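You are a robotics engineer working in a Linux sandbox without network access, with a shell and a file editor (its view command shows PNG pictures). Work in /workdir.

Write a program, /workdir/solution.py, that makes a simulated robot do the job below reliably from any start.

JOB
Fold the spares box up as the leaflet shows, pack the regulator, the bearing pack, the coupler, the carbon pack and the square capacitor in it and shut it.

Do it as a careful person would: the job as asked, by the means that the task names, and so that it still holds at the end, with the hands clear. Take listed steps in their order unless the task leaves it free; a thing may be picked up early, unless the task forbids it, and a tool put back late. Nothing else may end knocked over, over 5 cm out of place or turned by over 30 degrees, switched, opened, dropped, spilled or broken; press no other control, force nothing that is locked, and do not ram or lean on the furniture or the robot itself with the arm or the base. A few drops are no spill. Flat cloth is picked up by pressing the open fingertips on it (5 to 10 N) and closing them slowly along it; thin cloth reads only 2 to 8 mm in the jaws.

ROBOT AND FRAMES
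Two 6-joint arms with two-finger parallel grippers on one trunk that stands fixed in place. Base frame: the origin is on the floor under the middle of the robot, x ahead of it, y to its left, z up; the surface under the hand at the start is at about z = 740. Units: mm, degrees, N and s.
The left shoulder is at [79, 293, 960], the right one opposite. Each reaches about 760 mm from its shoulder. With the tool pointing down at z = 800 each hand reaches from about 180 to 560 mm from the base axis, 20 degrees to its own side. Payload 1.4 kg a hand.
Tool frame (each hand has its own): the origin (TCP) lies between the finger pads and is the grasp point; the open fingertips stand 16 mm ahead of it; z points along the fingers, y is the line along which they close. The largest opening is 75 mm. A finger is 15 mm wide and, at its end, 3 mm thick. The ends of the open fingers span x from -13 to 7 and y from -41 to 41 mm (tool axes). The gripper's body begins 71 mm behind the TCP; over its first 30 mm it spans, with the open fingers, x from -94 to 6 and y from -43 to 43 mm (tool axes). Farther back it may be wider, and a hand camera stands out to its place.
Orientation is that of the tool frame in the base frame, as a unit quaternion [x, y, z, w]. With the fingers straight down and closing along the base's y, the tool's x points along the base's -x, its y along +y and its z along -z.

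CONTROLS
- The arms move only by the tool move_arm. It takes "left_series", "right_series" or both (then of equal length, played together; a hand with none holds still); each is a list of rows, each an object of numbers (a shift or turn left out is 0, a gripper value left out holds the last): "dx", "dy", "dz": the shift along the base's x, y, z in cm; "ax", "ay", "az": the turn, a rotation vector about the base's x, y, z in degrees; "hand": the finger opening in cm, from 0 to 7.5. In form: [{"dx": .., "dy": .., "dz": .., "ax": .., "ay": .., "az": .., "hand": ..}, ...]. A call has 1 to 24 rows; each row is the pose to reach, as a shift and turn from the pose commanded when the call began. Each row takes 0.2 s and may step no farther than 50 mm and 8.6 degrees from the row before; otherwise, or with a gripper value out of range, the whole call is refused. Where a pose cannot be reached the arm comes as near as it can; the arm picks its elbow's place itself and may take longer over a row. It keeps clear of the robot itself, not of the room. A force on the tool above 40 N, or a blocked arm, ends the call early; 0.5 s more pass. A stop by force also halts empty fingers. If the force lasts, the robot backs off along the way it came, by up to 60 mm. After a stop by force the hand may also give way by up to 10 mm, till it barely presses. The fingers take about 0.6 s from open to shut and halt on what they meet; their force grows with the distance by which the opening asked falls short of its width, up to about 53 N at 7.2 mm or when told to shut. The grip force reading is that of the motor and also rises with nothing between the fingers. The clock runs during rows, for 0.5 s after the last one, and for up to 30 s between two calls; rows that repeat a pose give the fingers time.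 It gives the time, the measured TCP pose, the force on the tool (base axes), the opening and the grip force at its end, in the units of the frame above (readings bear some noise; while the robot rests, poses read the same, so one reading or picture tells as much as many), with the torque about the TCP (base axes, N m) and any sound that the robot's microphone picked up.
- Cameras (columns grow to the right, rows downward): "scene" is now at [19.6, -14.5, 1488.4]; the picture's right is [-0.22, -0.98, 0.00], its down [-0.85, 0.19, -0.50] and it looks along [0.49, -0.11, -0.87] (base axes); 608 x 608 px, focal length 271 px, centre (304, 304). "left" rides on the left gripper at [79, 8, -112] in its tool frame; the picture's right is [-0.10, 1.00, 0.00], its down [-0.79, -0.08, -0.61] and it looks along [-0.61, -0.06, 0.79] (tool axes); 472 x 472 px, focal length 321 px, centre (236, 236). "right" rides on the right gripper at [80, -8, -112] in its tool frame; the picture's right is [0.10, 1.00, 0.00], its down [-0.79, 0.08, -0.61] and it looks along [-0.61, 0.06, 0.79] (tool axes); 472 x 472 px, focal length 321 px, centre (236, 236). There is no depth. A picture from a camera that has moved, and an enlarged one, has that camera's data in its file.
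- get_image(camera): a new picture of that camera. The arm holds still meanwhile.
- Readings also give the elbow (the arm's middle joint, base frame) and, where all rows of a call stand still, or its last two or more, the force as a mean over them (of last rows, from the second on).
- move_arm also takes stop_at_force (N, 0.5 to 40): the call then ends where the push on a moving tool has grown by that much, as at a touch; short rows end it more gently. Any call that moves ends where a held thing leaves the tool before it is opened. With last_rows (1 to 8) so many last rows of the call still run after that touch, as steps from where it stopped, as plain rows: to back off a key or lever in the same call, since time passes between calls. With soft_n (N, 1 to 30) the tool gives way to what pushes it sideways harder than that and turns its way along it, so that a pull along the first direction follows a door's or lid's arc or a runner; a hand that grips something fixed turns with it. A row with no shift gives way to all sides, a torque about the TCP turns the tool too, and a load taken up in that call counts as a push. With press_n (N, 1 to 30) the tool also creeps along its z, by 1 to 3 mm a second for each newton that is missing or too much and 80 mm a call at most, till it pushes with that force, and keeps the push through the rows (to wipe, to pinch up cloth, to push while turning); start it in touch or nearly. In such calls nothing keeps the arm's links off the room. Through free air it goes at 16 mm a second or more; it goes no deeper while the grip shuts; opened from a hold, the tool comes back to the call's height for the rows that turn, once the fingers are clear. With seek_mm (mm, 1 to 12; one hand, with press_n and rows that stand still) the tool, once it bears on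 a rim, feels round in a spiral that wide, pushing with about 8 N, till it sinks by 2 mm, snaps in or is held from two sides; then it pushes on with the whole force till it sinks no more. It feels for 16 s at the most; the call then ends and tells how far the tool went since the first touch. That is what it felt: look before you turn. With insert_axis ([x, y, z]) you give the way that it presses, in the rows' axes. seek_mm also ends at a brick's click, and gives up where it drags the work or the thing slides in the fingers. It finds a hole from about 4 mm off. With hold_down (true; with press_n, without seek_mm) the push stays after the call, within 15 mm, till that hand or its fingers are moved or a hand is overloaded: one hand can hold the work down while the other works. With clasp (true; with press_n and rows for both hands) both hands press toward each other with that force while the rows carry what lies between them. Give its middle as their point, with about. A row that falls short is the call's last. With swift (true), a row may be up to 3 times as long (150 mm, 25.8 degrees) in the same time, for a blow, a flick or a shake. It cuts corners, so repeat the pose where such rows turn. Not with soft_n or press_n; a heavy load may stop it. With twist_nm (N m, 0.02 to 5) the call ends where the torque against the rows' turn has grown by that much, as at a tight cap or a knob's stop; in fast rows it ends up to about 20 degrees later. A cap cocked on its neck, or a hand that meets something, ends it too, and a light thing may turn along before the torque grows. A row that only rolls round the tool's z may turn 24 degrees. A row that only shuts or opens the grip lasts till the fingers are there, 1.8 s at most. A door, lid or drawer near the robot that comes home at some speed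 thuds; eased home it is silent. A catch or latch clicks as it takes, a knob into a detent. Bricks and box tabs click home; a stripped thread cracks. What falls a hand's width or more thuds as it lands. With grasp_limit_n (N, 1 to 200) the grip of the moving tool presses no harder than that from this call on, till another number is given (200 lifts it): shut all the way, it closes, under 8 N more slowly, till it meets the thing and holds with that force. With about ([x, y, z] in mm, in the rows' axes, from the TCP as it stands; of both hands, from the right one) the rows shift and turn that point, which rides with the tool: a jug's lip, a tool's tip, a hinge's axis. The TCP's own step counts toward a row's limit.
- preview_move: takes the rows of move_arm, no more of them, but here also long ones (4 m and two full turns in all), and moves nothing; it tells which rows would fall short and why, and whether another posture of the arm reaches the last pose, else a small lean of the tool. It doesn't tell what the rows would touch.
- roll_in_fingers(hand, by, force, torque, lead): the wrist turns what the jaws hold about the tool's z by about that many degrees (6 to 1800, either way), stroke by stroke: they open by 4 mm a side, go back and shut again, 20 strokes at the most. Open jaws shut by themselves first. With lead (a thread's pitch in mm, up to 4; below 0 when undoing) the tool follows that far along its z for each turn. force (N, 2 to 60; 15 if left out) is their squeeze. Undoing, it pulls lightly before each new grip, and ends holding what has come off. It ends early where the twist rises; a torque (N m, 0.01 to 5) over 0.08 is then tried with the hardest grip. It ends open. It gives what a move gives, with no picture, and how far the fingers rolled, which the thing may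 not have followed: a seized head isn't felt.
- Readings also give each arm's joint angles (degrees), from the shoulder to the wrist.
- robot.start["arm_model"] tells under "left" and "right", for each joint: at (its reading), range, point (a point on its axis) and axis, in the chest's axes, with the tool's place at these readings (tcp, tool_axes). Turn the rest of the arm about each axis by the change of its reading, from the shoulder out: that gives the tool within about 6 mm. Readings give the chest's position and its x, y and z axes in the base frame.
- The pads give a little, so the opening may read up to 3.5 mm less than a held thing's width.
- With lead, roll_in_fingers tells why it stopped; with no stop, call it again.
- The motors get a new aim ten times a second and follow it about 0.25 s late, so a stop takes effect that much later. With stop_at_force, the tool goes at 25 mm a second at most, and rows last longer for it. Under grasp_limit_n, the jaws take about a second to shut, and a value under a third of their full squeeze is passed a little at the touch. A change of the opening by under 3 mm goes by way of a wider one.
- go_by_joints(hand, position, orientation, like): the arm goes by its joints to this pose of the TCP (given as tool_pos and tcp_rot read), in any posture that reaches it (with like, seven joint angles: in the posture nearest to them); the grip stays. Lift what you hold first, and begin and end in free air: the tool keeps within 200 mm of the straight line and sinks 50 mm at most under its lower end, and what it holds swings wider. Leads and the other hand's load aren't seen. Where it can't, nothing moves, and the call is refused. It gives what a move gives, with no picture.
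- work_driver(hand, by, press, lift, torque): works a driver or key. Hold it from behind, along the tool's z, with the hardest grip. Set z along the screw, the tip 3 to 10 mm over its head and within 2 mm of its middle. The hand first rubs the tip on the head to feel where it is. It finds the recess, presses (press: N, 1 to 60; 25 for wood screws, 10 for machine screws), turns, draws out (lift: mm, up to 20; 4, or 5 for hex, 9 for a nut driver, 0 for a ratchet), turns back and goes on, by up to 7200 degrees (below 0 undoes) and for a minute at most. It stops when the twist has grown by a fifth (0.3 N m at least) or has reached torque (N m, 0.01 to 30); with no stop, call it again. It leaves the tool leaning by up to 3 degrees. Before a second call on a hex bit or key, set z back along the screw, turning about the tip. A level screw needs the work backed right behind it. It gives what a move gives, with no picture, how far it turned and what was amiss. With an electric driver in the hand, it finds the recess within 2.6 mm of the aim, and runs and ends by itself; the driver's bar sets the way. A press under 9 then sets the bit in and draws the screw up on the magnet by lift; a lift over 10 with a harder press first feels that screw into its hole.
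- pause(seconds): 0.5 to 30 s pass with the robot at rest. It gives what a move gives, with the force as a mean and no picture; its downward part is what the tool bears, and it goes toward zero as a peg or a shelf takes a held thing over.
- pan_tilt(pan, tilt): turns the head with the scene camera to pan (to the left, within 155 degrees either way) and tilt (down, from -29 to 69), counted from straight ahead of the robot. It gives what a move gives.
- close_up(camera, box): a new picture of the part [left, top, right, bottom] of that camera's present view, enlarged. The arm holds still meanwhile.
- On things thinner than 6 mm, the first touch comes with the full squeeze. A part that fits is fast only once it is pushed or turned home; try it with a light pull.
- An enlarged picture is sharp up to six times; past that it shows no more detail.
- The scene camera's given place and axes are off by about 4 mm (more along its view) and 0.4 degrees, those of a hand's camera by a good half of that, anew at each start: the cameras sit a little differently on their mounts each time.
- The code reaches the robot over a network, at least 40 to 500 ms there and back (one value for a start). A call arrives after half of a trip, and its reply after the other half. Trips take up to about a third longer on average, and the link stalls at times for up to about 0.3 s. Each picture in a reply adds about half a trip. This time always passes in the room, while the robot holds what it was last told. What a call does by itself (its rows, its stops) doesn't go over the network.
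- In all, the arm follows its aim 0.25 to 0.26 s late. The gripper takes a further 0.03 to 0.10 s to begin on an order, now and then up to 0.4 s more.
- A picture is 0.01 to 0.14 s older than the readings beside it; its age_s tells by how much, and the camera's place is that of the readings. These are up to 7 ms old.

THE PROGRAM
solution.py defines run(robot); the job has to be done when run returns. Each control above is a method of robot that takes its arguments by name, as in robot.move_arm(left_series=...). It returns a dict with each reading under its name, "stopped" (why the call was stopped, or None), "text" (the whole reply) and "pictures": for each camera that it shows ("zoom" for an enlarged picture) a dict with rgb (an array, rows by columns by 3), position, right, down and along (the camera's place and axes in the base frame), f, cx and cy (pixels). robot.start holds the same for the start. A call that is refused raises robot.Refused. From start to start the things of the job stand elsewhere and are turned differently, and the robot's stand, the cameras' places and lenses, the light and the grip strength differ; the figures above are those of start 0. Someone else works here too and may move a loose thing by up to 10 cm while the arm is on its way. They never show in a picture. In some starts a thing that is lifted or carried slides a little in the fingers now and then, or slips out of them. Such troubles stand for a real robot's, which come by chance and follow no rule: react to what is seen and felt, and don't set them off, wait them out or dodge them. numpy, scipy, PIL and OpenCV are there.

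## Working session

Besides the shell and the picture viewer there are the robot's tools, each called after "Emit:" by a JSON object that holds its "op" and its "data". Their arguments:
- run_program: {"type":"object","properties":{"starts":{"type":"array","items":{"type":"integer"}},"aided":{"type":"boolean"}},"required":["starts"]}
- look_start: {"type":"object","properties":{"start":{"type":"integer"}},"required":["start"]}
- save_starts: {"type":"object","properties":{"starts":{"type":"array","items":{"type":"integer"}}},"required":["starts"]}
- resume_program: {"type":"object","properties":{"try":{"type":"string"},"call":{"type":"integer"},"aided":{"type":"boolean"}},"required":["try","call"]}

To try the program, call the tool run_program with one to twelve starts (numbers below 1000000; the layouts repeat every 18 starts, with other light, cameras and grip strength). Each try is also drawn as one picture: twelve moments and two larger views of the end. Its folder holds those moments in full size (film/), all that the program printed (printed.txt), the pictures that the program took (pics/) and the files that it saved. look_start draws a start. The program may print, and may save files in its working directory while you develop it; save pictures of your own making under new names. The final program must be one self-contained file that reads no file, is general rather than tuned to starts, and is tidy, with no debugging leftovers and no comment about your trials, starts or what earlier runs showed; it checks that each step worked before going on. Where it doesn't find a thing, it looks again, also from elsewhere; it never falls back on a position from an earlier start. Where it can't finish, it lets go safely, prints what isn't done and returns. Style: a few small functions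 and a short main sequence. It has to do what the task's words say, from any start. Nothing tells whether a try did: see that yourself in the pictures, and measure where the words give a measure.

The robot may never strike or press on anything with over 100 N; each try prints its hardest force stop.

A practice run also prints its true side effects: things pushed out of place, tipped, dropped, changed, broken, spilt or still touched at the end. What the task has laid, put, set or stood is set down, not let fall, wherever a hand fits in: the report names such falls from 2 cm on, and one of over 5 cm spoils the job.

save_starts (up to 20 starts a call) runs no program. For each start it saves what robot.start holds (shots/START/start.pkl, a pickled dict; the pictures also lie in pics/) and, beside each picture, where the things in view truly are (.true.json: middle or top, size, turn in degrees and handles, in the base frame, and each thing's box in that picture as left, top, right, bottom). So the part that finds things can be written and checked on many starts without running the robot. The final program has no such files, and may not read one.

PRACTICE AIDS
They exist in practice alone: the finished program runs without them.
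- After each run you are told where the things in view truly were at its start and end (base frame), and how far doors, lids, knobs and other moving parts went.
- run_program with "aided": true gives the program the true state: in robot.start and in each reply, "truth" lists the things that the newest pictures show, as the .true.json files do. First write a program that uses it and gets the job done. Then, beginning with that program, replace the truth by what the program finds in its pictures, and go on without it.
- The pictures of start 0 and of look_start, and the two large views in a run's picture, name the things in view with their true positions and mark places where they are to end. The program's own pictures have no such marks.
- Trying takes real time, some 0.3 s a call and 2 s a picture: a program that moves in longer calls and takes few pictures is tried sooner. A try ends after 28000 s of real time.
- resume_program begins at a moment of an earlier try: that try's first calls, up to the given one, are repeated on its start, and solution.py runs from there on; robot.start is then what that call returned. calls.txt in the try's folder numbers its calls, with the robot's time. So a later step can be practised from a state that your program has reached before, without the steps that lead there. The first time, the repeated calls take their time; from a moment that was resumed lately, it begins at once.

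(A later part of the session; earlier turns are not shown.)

View /workdir/view/a.png

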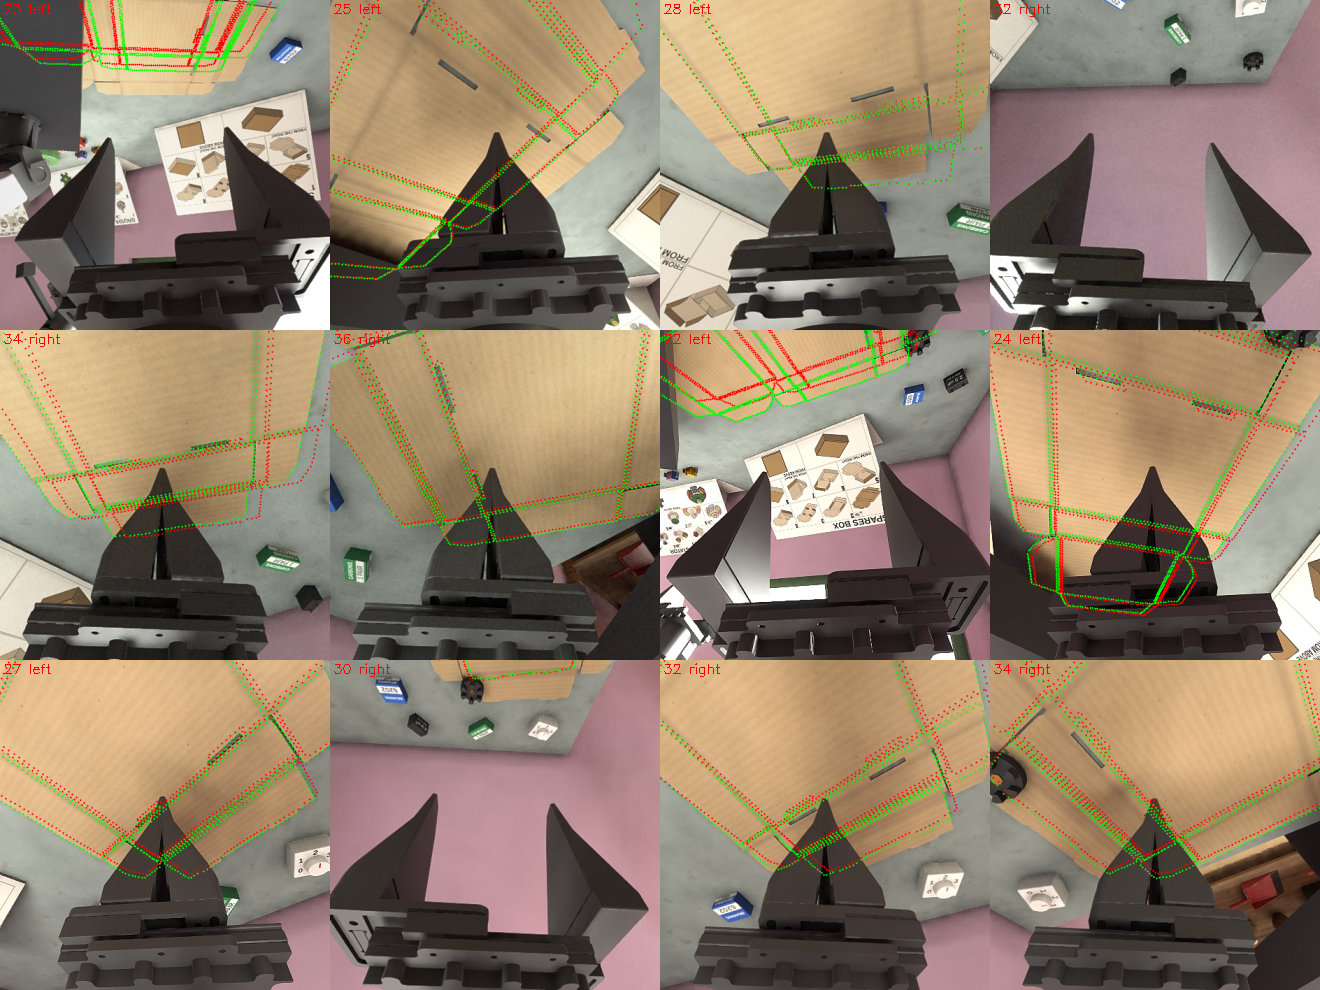

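```bash
cd /workdir; wc -l src/*.py; cat src/k.py src/box.py src/rig.py src/see.py
```

```text
   96 src/box.py
   81 src/dev.py
   13 src/e.py
  195 src/fold.py
   83 src/k.py
   91 src/lid.py
   91 src/main.py
  151 src/pack.py
  146 src/plan.py
   86 src/push.py
  164 src/rig.py
  144 src/see.py
  215 src/survey.py
  196 src/swing.py
 1752 total
import re
from collections import namedtuple
from contextlib import contextmanager, suppress
from functools import partial
from itertools import product

import cv2
import numpy as np
from scipy.spatial.distance import cdist
from scipy.spatial.transform import Rotation

HANDS = ("left", "right")
X, Y, Z = np.eye(3)
CROSS = np.cross(np.eye(3)[:, None], np.eye(3))
TABLE = 740.0
PLATE, TRUNK = ((-70, -410, 880), (156, 410, 893)), 85
BASE = {"left": np.array([60.0, 300, 960]), "right": np.array([60.0, -300, 960])}
SENSE = {"left": np.array([-1, 1, 1, 1, -1, -1]), "right": np.ones(6)}
ZERO = np.array([0, 0, 90, 0, 90, 0])
Q_LOW, Q_HIGH = np.array([-148, -88, -88, -88, -88, -118]), np.array([148, 118, 85, 88, 88, 118])
LINKS = np.array([[20, 0, 0], [0, 0, 264], [245, 0, 60], [74, 0, 0], [0, 0, 0], [182.3, 0, -44]])
AXES = np.array([Z, Y, Y, Y, -Z, X])
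FLANGE = np.array([[0, 0, 1], [0, 1, 0], [-1, 0, 0.0]])


def unit(v):
    return v / np.linalg.norm(v, axis=-1, keepdims=True)


def rot(axis, degrees):
    """Rotation matrices about one axis, for one angle or an array of them."""
    k, t = axis @ CROSS, np.radians(degrees)[..., None, None]
    return np.eye(3) + np.sin(t) * k + (1 - np.cos(t)) * (k @ k)


def polar(radius, degrees):
    return radius * rot(Z, degrees)[..., :2, 0]


def heading(v):
    return np.degrees(np.arctan2(v[..., 1], v[..., 0]))


def best(found):
    return max(found, key=lambda one: one.score)


def rotvec(R):
    return Rotation.from_matrix(R).as_rotvec(degrees=True)


def turn(v):
    return Rotation.from_rotvec(v, degrees=True).as_matrix()


def forward(side, q):
    """Fingertip position, tool axes, joint points and joint axes for joint angles (..., 6)."""
    p, R = np.broadcast_to(BASE[side], q.shape[:-1] + (3,)), np.eye(3)
    points, axes = [], []
    for i in range(6):
        R = R @ rot(AXES[i], q[..., i])
        points.append(p)
        axes.append(R @ AXES[i])
        p = p + R @ LINKS[i]
    return p, R @ FLANGE, np.stack(points, -2), np.stack(axes, -2)


def inverse(side, p, R):
    """Joint angles for fingertip poses, and how many degrees they stay inside the limits."""
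    R = R @ FLANGE.T
    w = p - R @ LINKS[5] - BASE[side]
    pan = np.degrees(np.arctan2(w[..., 1], w[..., 0]))
    M = rot(Z, -pan) @ R
    pitch = np.arctan2(-M[..., 2, 0], M[..., 0, 0])
    a = np.hypot(w[..., 0], w[..., 1]) - LINKS[0, 0] - LINKS[3, 0] * np.cos(pitch)
    b = w[..., 2] + LINKS[3, 0] * np.sin(pitch)
    upper, fore, span = LINKS[1, 2], np.linalg.norm(LINKS[2]), np.hypot(a, b)
    bend = np.arccos(np.clip((span**2 - upper**2 - fore**2) / (2 * upper * fore), -1, 1))
    shoulder = np.arctan2(a, b) - np.arctan2(fore * np.sin(bend), upper + fore * np.cos(bend))
    elbow = bend - np.arctan2(LINKS[2, 0], LINKS[2, 2])
    q = np.degrees(np.stack([np.radians(pan), shoulder, elbow, pitch - shoulder - elbow,
                             -np.arcsin(np.clip(M[..., 1, 0], -1, 1)), np.arctan2(-M[..., 1, 2], M[..., 1, 1])], -1))
    return q, np.minimum(np.minimum(q - Q_LOW, Q_HIGH - q).min(-1), (upper + fore - span - 5) / 2)


def span(x0, x1, y0, y1):
    return [(x0, y0), (x1, y0), (x1, y1), (x0, y1)]


def both_halves(half):
    return half + [(-x, y) for x, y in half[::-1]]


# The flat blank, x to its right side and y to the lid: panel, parent, way out of the parent, crease, outline.
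CARD = 3.0
PANELS = {
    "floor": (None, Y, 0, span(-91.5, 91.5, -81.5, 81.5)),
    "front wall": ("floor", -Y, 81.5, span(-92.5, 92.5, -129.6, -81.5)),
    "wall top": ("front wall", -Y, 129.6, span(-89.3, 89.3, -136.2, -129.6)),
    "inner wall": ("wall top", -Y, 136.2,
                   both_halves([(32, -183), (35, -186), (66, -186), (69, -183), (86, -183), (89, -136.2)])),
    "back wall": ("floor", Y, 81.5, span(-92.5, 92.5, 81.5, 129.6)),
    "lid": ("back wall", Y, 129.6, span(-86.5, 86.5, 129.6, 282.6)),
    "lid flap": ("lid", Y, 282.6, both_halves([(83, 282.6), (71, 324)])),
}
for _hand, _x in (("right", 1), ("left", -1)):
    for _name, _parent, _out, _crease, _outline in (
            ("side", "floor", X * _x, 91.5, span(91.5, 139.8, -78.2, 78.2)),
            ("front ear", _hand + " side", -Y, 78.2,
             [(95.3, -138.7), (128.5, -138.7), (138, -118), (138, -78.2), (95, -78.2)]),
            ("back ear", _hand + " side", Y, 78.2, [(95, 78.2), (138, 78.2), (138, 114), (128, 134), (95, 134)]),
            ("lid wing", "lid", X * _x, 86.5, [(86.5, 136), (95, 138), (102.5, 143), (110, 150.5), (119, 163.5),
                                               (127.4, 180), (127.4, 261.5), (86.5, 278)])):
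        PANELS[f"{_hand} {_name}"] = (_parent, _out, _crease, [(x * _x, y) for x, y in _outline[::_x]])
NAMES = list(PANELS)
SIDES, EARS, WINGS = ([name for name in NAMES if kind in name] for kind in ("side", "ear", "wing"))
SLOTS = [span(32, 68.5, -78.2, -73), span(-68.5, -32, -78.2, -73)]

# The estimated state: box place and turn, crease angles, each arm's joint errors, the scene camera's error.
PLACE = [0, 1, 2]
ANGLE = {name: 2 + i for i, name in enumerate(NAMES) if i}
ERROR = {name: list(range(17 + 6 * i, 23 + 6 * i)) for i, name in enumerate(HANDS + ("scene",))}


def panel_frames(state):
    """For each panel the turn and shift that take its flat coordinates into the room."""
    frames = {"floor": (rot(Z, state[2]), np.array([state[0], state[1], TABLE + CARD / 2]))}
    for name in NAMES[1:]:
        parent, out, crease, _ = PANELS[name]
        R, t = frames[parent]
        fold = rot(CROSS[2] @ out, state[ANGLE[name]])
        frames[name] = R @ fold, t + R @ (out - fold @ out) * crease
    return frames


def outline_points(outline, step):
    """Points along a polygon and their outward normals."""
    corners = np.c_[np.array(outline, float), np.zeros(len(outline))]
    for a, b in zip(corners, np.roll(corners, -1, 0)):
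        n = int(np.linalg.norm(b - a) / step)
        for k in range(n):
            yield a + (b - a) * (k + 0.5) / n, unit(np.cross(b - a, Z))


def draw_blank():
    """A map of the flat blank at 2 cells a mm that holds each panel's number, and -1 beside the card."""
    cells = np.full((1400, 1400), -1, np.int32)
    for i, outline in [(i, PANELS[name][3]) for i, name in enumerate(NAMES)] + [(-1, slot) for slot in SLOTS]:
        cv2.fillPoly(cells, [np.round(np.array(outline) * 2 + 700).astype(np.int32)], i)
    return cells


BLANK = draw_blank()


def panel_at(flat):
    cell = np.clip(np.round(flat[..., :2] * 2 + 700), 0, 1399).astype(int)
    return BLANK[cell[..., 1], cell[..., 0]]


RIM = [(i, p, n) for i, name in enumerate(NAMES) for p, n in outline_points(PANELS[name][3], 4.5)]
RIM += [(0, p, -n) for slot in SLOTS for p, n in outline_points(slot, 4.5)]
RIM_PANEL, RIM_POINT, RIM_NORMAL = map(np.array, zip(*RIM))
RIM_CUT = panel_at(RIM_POINT + 1.2 * RIM_NORMAL) < 0


def on_panels(state, panel, flat):
    R, t = map(np.array, zip(*panel_frames(state).values()))
    return np.einsum("nij,nj->ni", R[panel], flat) + t[panel]


def card_hits(state, eye, points):
    """For each panel, the share of the way from the eye to each point at which the sight line meets it."""
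    hits = []
    for i, (R, t) in enumerate(panel_frames(state).values()):
        start, way = (eye - t) @ R, (points - eye) @ R
        share = -start[2] / (way[:, 2] + 1e-9)
        hits.append(np.where((share > 0) & (panel_at(start + way * share[:, None]) == i), share, np.inf))
    return np.array(hits)


Step = namedtuple("Step", "tip axes width force", defaults=(np.zeros(3),))
STIFFNESS = np.radians([80, 80, 80, 10, 10, 10]) * 1000
FRICTION = np.array([[-0.42, -1.15, -1.4, -1.05, -1.05, -0.9], [0.42, 1.15, 0.78, 1.35, 1.05, 0.9]])


class Trouble(Exception):
    """A step did not work."""


def other(side):
    return HANDS[side == "left"]


def joint_load(side, q, force):
    """How far the soft joints must be aimed past their place for a force at the fingertips, and the share of it that they manage."""
    tip, _, points, axes = forward(side, q)
    levers = np.cross(axes, tip[..., None, :] - points)
    load = (levers * force[..., None, :]).sum(-1) / STIFFNESS
    share = 105 / np.maximum(105, np.linalg.norm((np.radians(load)[..., None] * levers).sum(-2), axis=-1))
    return load * share[..., None], share


def friction_scale(q):
    reach = np.hypot(*(forward("left", q)[2][4] - BASE["left"])[:2])
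    return np.array([1, np.interp(reach, [330, 500], [1, 1.6]), 1, 1, 1, 1])


class Arm:
    """What one arm reads and what it was last told."""

    def __init__(self, side, reply):
        self.side, self.friction, self.way = side, FRICTION.copy(), np.zeros(6)
        self.read(reply)
        self.width = self.jaws = self.opening
        self.relax()

    def read(self, reply):
        self.axes = Rotation.from_quat(reply[self.side + "_tcp_rot"]).as_matrix()
        self.tcp = np.array(reply[self.side + "_tool_pos"])
        self.q = self.expected = inverse(self.side, self.tcp + 16 * self.axes[:, 2], self.axes)[0]
        self.opening, self.grip = reply[self.side + "_width"], reply[self.side + "_gripper_force"]
        self.force, self.moment = np.array(reply[self.side + "_ft_force"]), np.array(reply[self.side + "_moment"])

    def relax(self):
        self.goal, self.load, self.told, self.aim = self.q, np.zeros(6), self.q, (self.tcp, self.axes)

    def drag(self):
        """How far the joints trail their aims, for the way that each has last turned."""
        return (self.friction.sum(0) + self.way * np.ptp(self.friction, axis=0) * friction_scale(self.expected)) / 2

    def learn_friction(self):
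        self.friction += 0.25 * np.clip(self.goal - self.q, -0.6, 0.6) * [self.way == -1, self.way == 1]

    def aims(self, goal, load, width, count):
        """Joint aims and openings on the way to a goal, each set ahead by the friction and the load."""
        for share in np.arange(1, count + 1) / count:
            q = self.goal + (goal - self.goal) * share
            self.way, self.expected = np.clip(self.way + (q - self.expected) / 0.15, -1, 1), q
            told = q + self.drag() + self.load + (load - self.load) * share
            yield np.clip(told, Q_LOW + 0.5, Q_HIGH - 0.5), self.width + (width - self.width) * share
        self.goal, self.load, self.width = goal, load, width

    def bridged(self, aims):
        """The aims, with more put in where a row would be too long."""
        return [(q, width) for start, (end, width) in zip([self.told] + [q for q, _ in aims], aims)
                for q in np.linspace(start, end, rows_between(self.side, start, end, 44, 8) + 1)[1:]]

    def rows(self, aims):
        """Rows for move_arm."""
        rows, (start, start_axes) = [], self.aim
        for self.told, width in aims:
            tip, axes = forward(self.side, self.told)[:2]
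            self.aim = tip - 16 * axes[:, 2], axes
            self.jaws = np.clip(width, 0, 75) if abs(width - self.jaws) > 3.1 or width >= 75 else self.jaws
            values = *(self.aim[0] - start) / 10, *rotvec(axes @ start_axes.T), self.jaws / 10
            rows.append(dict(zip(("dx", "dy", "dz", "ax", "ay", "az", "hand"), map(float, values))))
        return rows


def rows_between(side, a, b, mm, degrees):
    tip, axes = forward(side, np.array([a, b]))[:2]
    angle = max(np.linalg.norm(rotvec(axes[1] @ axes[0].T)), np.abs(a - b).max())
    return int(max(np.linalg.norm(tip[1] - tip[0]) / mm, angle / degrees)) + 1


class Rig:
    """The robot, and what is known of it and of the box."""

    def __init__(self, robot):
        self.robot = robot
        self.arms = {side: Arm(side, robot.start) for side in HANDS}
        self.state, self.packed, self.clicks = np.zeros(35), [], 0
        self.spread = np.diag(np.r_[10, 10, 3, np.full(14, 0.1), np.tile([1, 1, 1, 1.5, 1.5, 1.5], 2),
                                    4, 4, 6, 0.4, 0.4, 0.4] ** 2)

    def doubt(self, index, by):
        self.spread[index, index] += np.square(by)

    def joints(self, side):
        return self.arms[side].q + self.state[ERROR[side]]

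    def tool(self, side):
        return Step(*forward(side, self.joints(side))[:2], self.arms[side].opening)

    def read(self, reply):
        self.clicks += str(reply.get("heard")).count("click")
        for arm in self.arms.values():
            arm.read(reply)

    def send(self, side, aims, grip):
        """Play joint aims. Where card slips from the jaws the robot goes slack: then both arms take up their aims again."""
        arm, mate = self.arms[side], self.arms[other(side)]
        while aims:
            aims, held = arm.bridged(aims), [(mate.told, mate.width)]
            reply = self.robot.move_arm(**{side + "_series": arm.rows(aims[:24])}, grasp_limit_n=grip)
            self.read(reply)
            stop = reply["stopped"] or ""
            if "left the tool" in stop:
                note(self, "LEFT TOOL")
                for each in (arm, mate):
                    each.told, each.aim = each.q, (each.tcp, each.axes)
                self.send(mate.side, held, 200)
            elif stop or "out of reach" in reply["text"]:
                self.recover(side, bool(stop))
                raise Trouble(f"the {side} arm was stopped: {stop or reply['text'].split('as the arm can')[1][:100]}")
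            aims = aims[int(re.search(r"row (\d+)|$", stop)[1] or 24):]

    def recover(self, side, slack):
        """Find out what the arms are told after a call that ended early."""
        arm = self.arms[side]
        if slack:
            self.arms[other(side)].relax()
        else:
            self.read(self.robot.go_by_joints(hand=side, position=(arm.tcp + 10 * Z).tolist(),
                                              orientation=Rotation.from_matrix(arm.axes).as_quat().tolist()))
        arm.relax()

    def move(self, side, steps, pace=30, grip=200, rest=0):
        """Take a hand through the steps at so many mm a row."""
        arm, aims = self.arms[side], []
        for step in steps:
            q = inverse(side, step.tip, step.axes)[0]
            goal, load = q - self.state[ERROR[side]], joint_load(side, q, step.force)[0]
            count = rows_between(side, arm.goal + arm.load / 3, goal + load / 3, pace, min(7, pace / 2))
            aims += arm.aims(goal, load, step.width, count)
        self.send(side, aims + aims[-1:] * rest, grip)

    def guide(self, side, steps, most, tries=3, near=2.5, pace=10, grip=200):
        """Take a hand through the steps against a load, pushing harder or less as it lags or leads."""
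        force = steps[0].force
        for step in steps:
            for _ in range(tries):
                self.move(side, [step._replace(force=force)], pace, grip)
                tip, _, points, axes = forward(side, self.joints(side))
                levers, miss = np.cross(axes, tip - points), step.tip - tip
                force = force + np.linalg.solve(levers.T @ (levers / np.degrees(STIFFNESS)[:, None]), miss)
                force[2] = min(force[2], 2)
                force *= min(1, most / (np.linalg.norm(force) + 1e-9))
                if np.linalg.norm(miss) < near:
                    break
        tell(self, "guide", side)
        return force


class View:
    """One picture with its camera, whose place is corrected by the estimated errors."""

    def __init__(self, rig, camera, picture):
        self.camera, self.rgb, self.f = camera, np.asarray(picture["rgb"]), picture["f"]
        self.centre = np.array([picture["cx"], picture["cy"]]) - 0.5
        self.eye = np.array(picture["position"], float)
        self.axes = np.array([picture["right"], picture["down"], picture["along"]]).T
        self.q = {side: rig.arms[side].q for side in HANDS}
        self.balls = {side: balls(side, rig.joints(side), rig.arms[side].opening) for side in HANDS}
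        if camera in HANDS:
            tip, axes = forward(camera, self.q[camera])[:2]
            self.eye, self.axes, self.opening = (self.eye - tip) @ axes, axes.T @ self.axes, rig.arms[camera].opening
        self.smooth = cv2.GaussianBlur(self.rgb.astype(np.float32), (0, 0), 0.8)
        self.light = self.smooth.sum(2) + 20
        self.brown = (self.smooth[..., 0] - self.smooth[..., 2]) / self.light

    def pose(self, state):
        error = state[ERROR[self.camera]]
        if self.camera == "scene":
            return self.eye + error[:3], turn(error[3:]) @ self.axes
        tip, axes = forward(self.camera, self.q[self.camera] + error)[:2]
        return tip + axes @ self.eye, axes @ self.axes

    def project(self, state, points):
        eye, axes = self.pose(state)
        local = (points - eye) @ axes
        return self.centre + self.f * local[..., :2] / np.maximum(local[..., 2:], 1)

    def hidden(self, state):
        """The pixels that the robot itself may cover."""
        mask = np.zeros(self.light.shape, np.uint8)
        eye, axes = self.pose(state)
        for side, (centres, radii) in self.balls.items():
            for centre, radius in zip(centres, radii):
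                if side != self.camera and (centre - eye) @ axes[:, 2] > radius + 15:
                    ring = self.project(state, centre + (radius + 8) * SPHERE)
                    cv2.fillConvexPoly(mask, cv2.convexHull(ring.astype(np.int32)), 1)
        if self.camera == "scene":
            plate = np.c_[span(-70, 162, -415, 415), np.full(4, 893)]
            cv2.fillConvexPoly(mask, self.project(state, plate).astype(np.int32), 1)
        else:
            tip, R = forward(self.camera, self.q[self.camera] + state[ERROR[self.camera]])[:2]
            for solid in (FINGER + self.opening / 2 * Y, (FINGER + self.opening / 2 * Y) * (1, -1, 1), PALM):
                cv2.fillConvexPoly(mask, cv2.convexHull(self.project(state, tip + solid @ R.T).astype(np.int32)), 1)
        return mask


SPHERE = unit(np.array([p for p in np.ndindex(4, 4, 4)]) - 1.5)
FINGER = np.array([(x, y, z) for back, thick, z in ((-10, 6, 4), (-54, 18, -46), (-98, 30, -76)) for x in (10, back) for y in (-4, thick)])
PALM = np.array(list(product((-98, 10), (-72, 72), (-68, -100))))
FINGER_BALLS = np.array([[0, 2, -7, 7], [-8, 4, -28, 14], [-22, 8, -58, 24], [-65, 8, -72, 20]])
HAND_BALLS = np.array([[-14, 24, -102, 26], [-14, -24, -102, 26], [-74, 24, -102, 26], [-74, -24, -102, 26],
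                       [-44, 0, -140, 34], [80, 0, -128, 24], [40, 0, -130, 14]])


def balls(side, q, width):
    """Centres and radii of balls that cover an arm, fingers first."""
    tip, R, points, axes = forward(side, q)
    centres = [tip + R @ (x, y * s, z) + R[..., 1] * np.asarray(width)[..., None] * s / 2
               for x, y, z, _ in FINGER_BALLS for s in (1, -1)]
    centres += [tip + R @ ball[:3] for ball in HAND_BALLS]
    shoulder, elbow, wrist, hub = (points[..., i, :] for i in range(1, 5))
    centres += [hub, hub - 60 * axes[..., 4, :], wrist + 25 * axes[..., 3, :], wrist - 25 * axes[..., 3, :]]
    centres += [wrist + (elbow - wrist) * t for t in (0.2, 0.4, 0.6, 0.8, 1)]
    centres += [elbow + (shoulder - elbow) * t for t in (0.25, 0.5, 0.75, 1)]
    radii = np.r_[FINGER_BALLS[:, 3].repeat(2), HAND_BALLS[:, 3], 36, 38, 38, 38, 42, 45, 50, 60, 65, 50, 50, 50, 55]
    return np.stack(centres, -2), radii


def sample(image, pixels, outside):
    pixels = pixels.astype(np.float32)
    return cv2.remap(image, pixels[..., 0], pixels[..., 1], cv2.INTER_LINEAR, borderValue=outside)


def visible_rim(view, state):
    """The rim points in sight, each on the face that forms the outline, with its normal in the picture."""
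    eye = view.pose(state)[0]
    at = lambda shift: on_panels(state, RIM_PANEL, RIM_POINT + shift)
    middle = at(0)
    sight = unit(middle - eye)
    outward = unit(np.cross(at(np.cross(Z, RIM_NORMAL)) - middle, sight))
    outward *= np.sign(((at(RIM_NORMAL) - middle) * outward).sum(1))[:, None]
    up = ((at(Z) - middle) * outward).sum(1)[:, None]
    ahead = ((at(RIM_NORMAL) - middle) * outward).sum(1)[:, None]
    shift = CARD / 2 * np.where(RIM_CUT[:, None], np.sign(up) * Z, up * Z + ahead * RIM_NORMAL)
    point = at(shift)
    pixels = view.project(state, point)
    normal = unit(view.project(state, point + outward) - pixels + 1e-9)
    first = np.minimum(*[card_hits(state, eye, point + outward * mm).min(0) for mm in (0.7, 3.5)])
    return RIM_POINT + shift, pixels, normal, first


def match_rim(view, state, hidden, reach):
    """Pairs of a point on the card's outline and the edge found for it within so many pixels."""
    flat, pixels, normal, behind = visible_rim(view, state)
    along = np.arange(-reach - 1, reach + 1.1, 0.5)
    line = pixels[:, None] + along[:, None] * normal[:, None]
    brown = np.where(sample(hidden, line, 1) > 0, np.nan, sample(view.brown, line, np.nan))
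    drop = np.nan_to_num(brown[:, :-4] - brown[:, 4:])
    found = (drop.max(1) > 0.03) & np.isinf(behind) & ~np.isnan(brown[:, len(along) // 2])
    edge = pixels + along[drop.argmax(1) + 2, None] * normal
    return RIM_PANEL[found], flat[found], edge[found], normal[found]


def fit(rig, views):
    """Update the state so that the card's outline lies on the edges in the pictures."""
    prior, weight = rig.state.copy(), np.linalg.inv(rig.spread)
    state, masks = prior.copy(), [view.hidden(prior) for view in views]
    for reach in (30, 22, 15, 10, 7, 5, 3, 3):
        matches = [match_rim(view, state, mask, reach) for view, mask in zip(views, masks)]
        miss = lambda s: np.concatenate([((view.project(s, on_panels(s, panel, flat)) - edge) * normal).sum(1)
                                         for view, (panel, flat, edge, normal) in zip(views, matches)])
        base = miss(state)
        slope = np.array([(miss(state + 0.01 * e) - base) / 0.01 for e in np.eye(len(state))]).T
        change = np.zeros(len(state))
        for scale in np.geomspace(reach, max(0.7, reach / 8), 6):
            trust = slope.T / (1 + ((base + slope @ change) / scale) ** 2) / max(3, reach) ** 2
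            change = np.linalg.solve(trust @ slope + weight, weight @ (prior - state) - trust @ base)
        state += change
    rig.state, rig.spread = state, np.linalg.inv(trust @ slope + weight)
    return np.sum(np.abs(base + slope @ change) < 1.5)


def scene_view(rig, points):
    """An enlarged picture from the head that holds these points."""
    pixels = rig.overview.project(rig.state, points)
    size = len(rig.overview.rgb)
    side = int(np.clip(np.ptp(pixels, axis=0).max() + 24, size / 6, size))
    left, top = np.clip((pixels.min(0) + pixels.max(0) - side) / 2, 0, size - side).astype(int).tolist()
    reply = rig.robot.close_up(camera="scene", box=[left, top, left + side, top + side])
    return View(rig, "scene", reply["pictures"]["zoom"])


def hand_view(rig, side):
    rig.doubt(ERROR[side], [0.2, 0.2, 0.2, 0.35, 0.35, 0.35])
    return View(rig, side, rig.robot.get_image(camera=side)["pictures"][side])


def look(rig, *cameras):
    rim = on_panels(rig.state, RIM_PANEL, RIM_POINT)
    return fit(rig, [scene_view(rig, rim) if camera == "scene" else hand_view(rig, camera) for camera in cameras])
```

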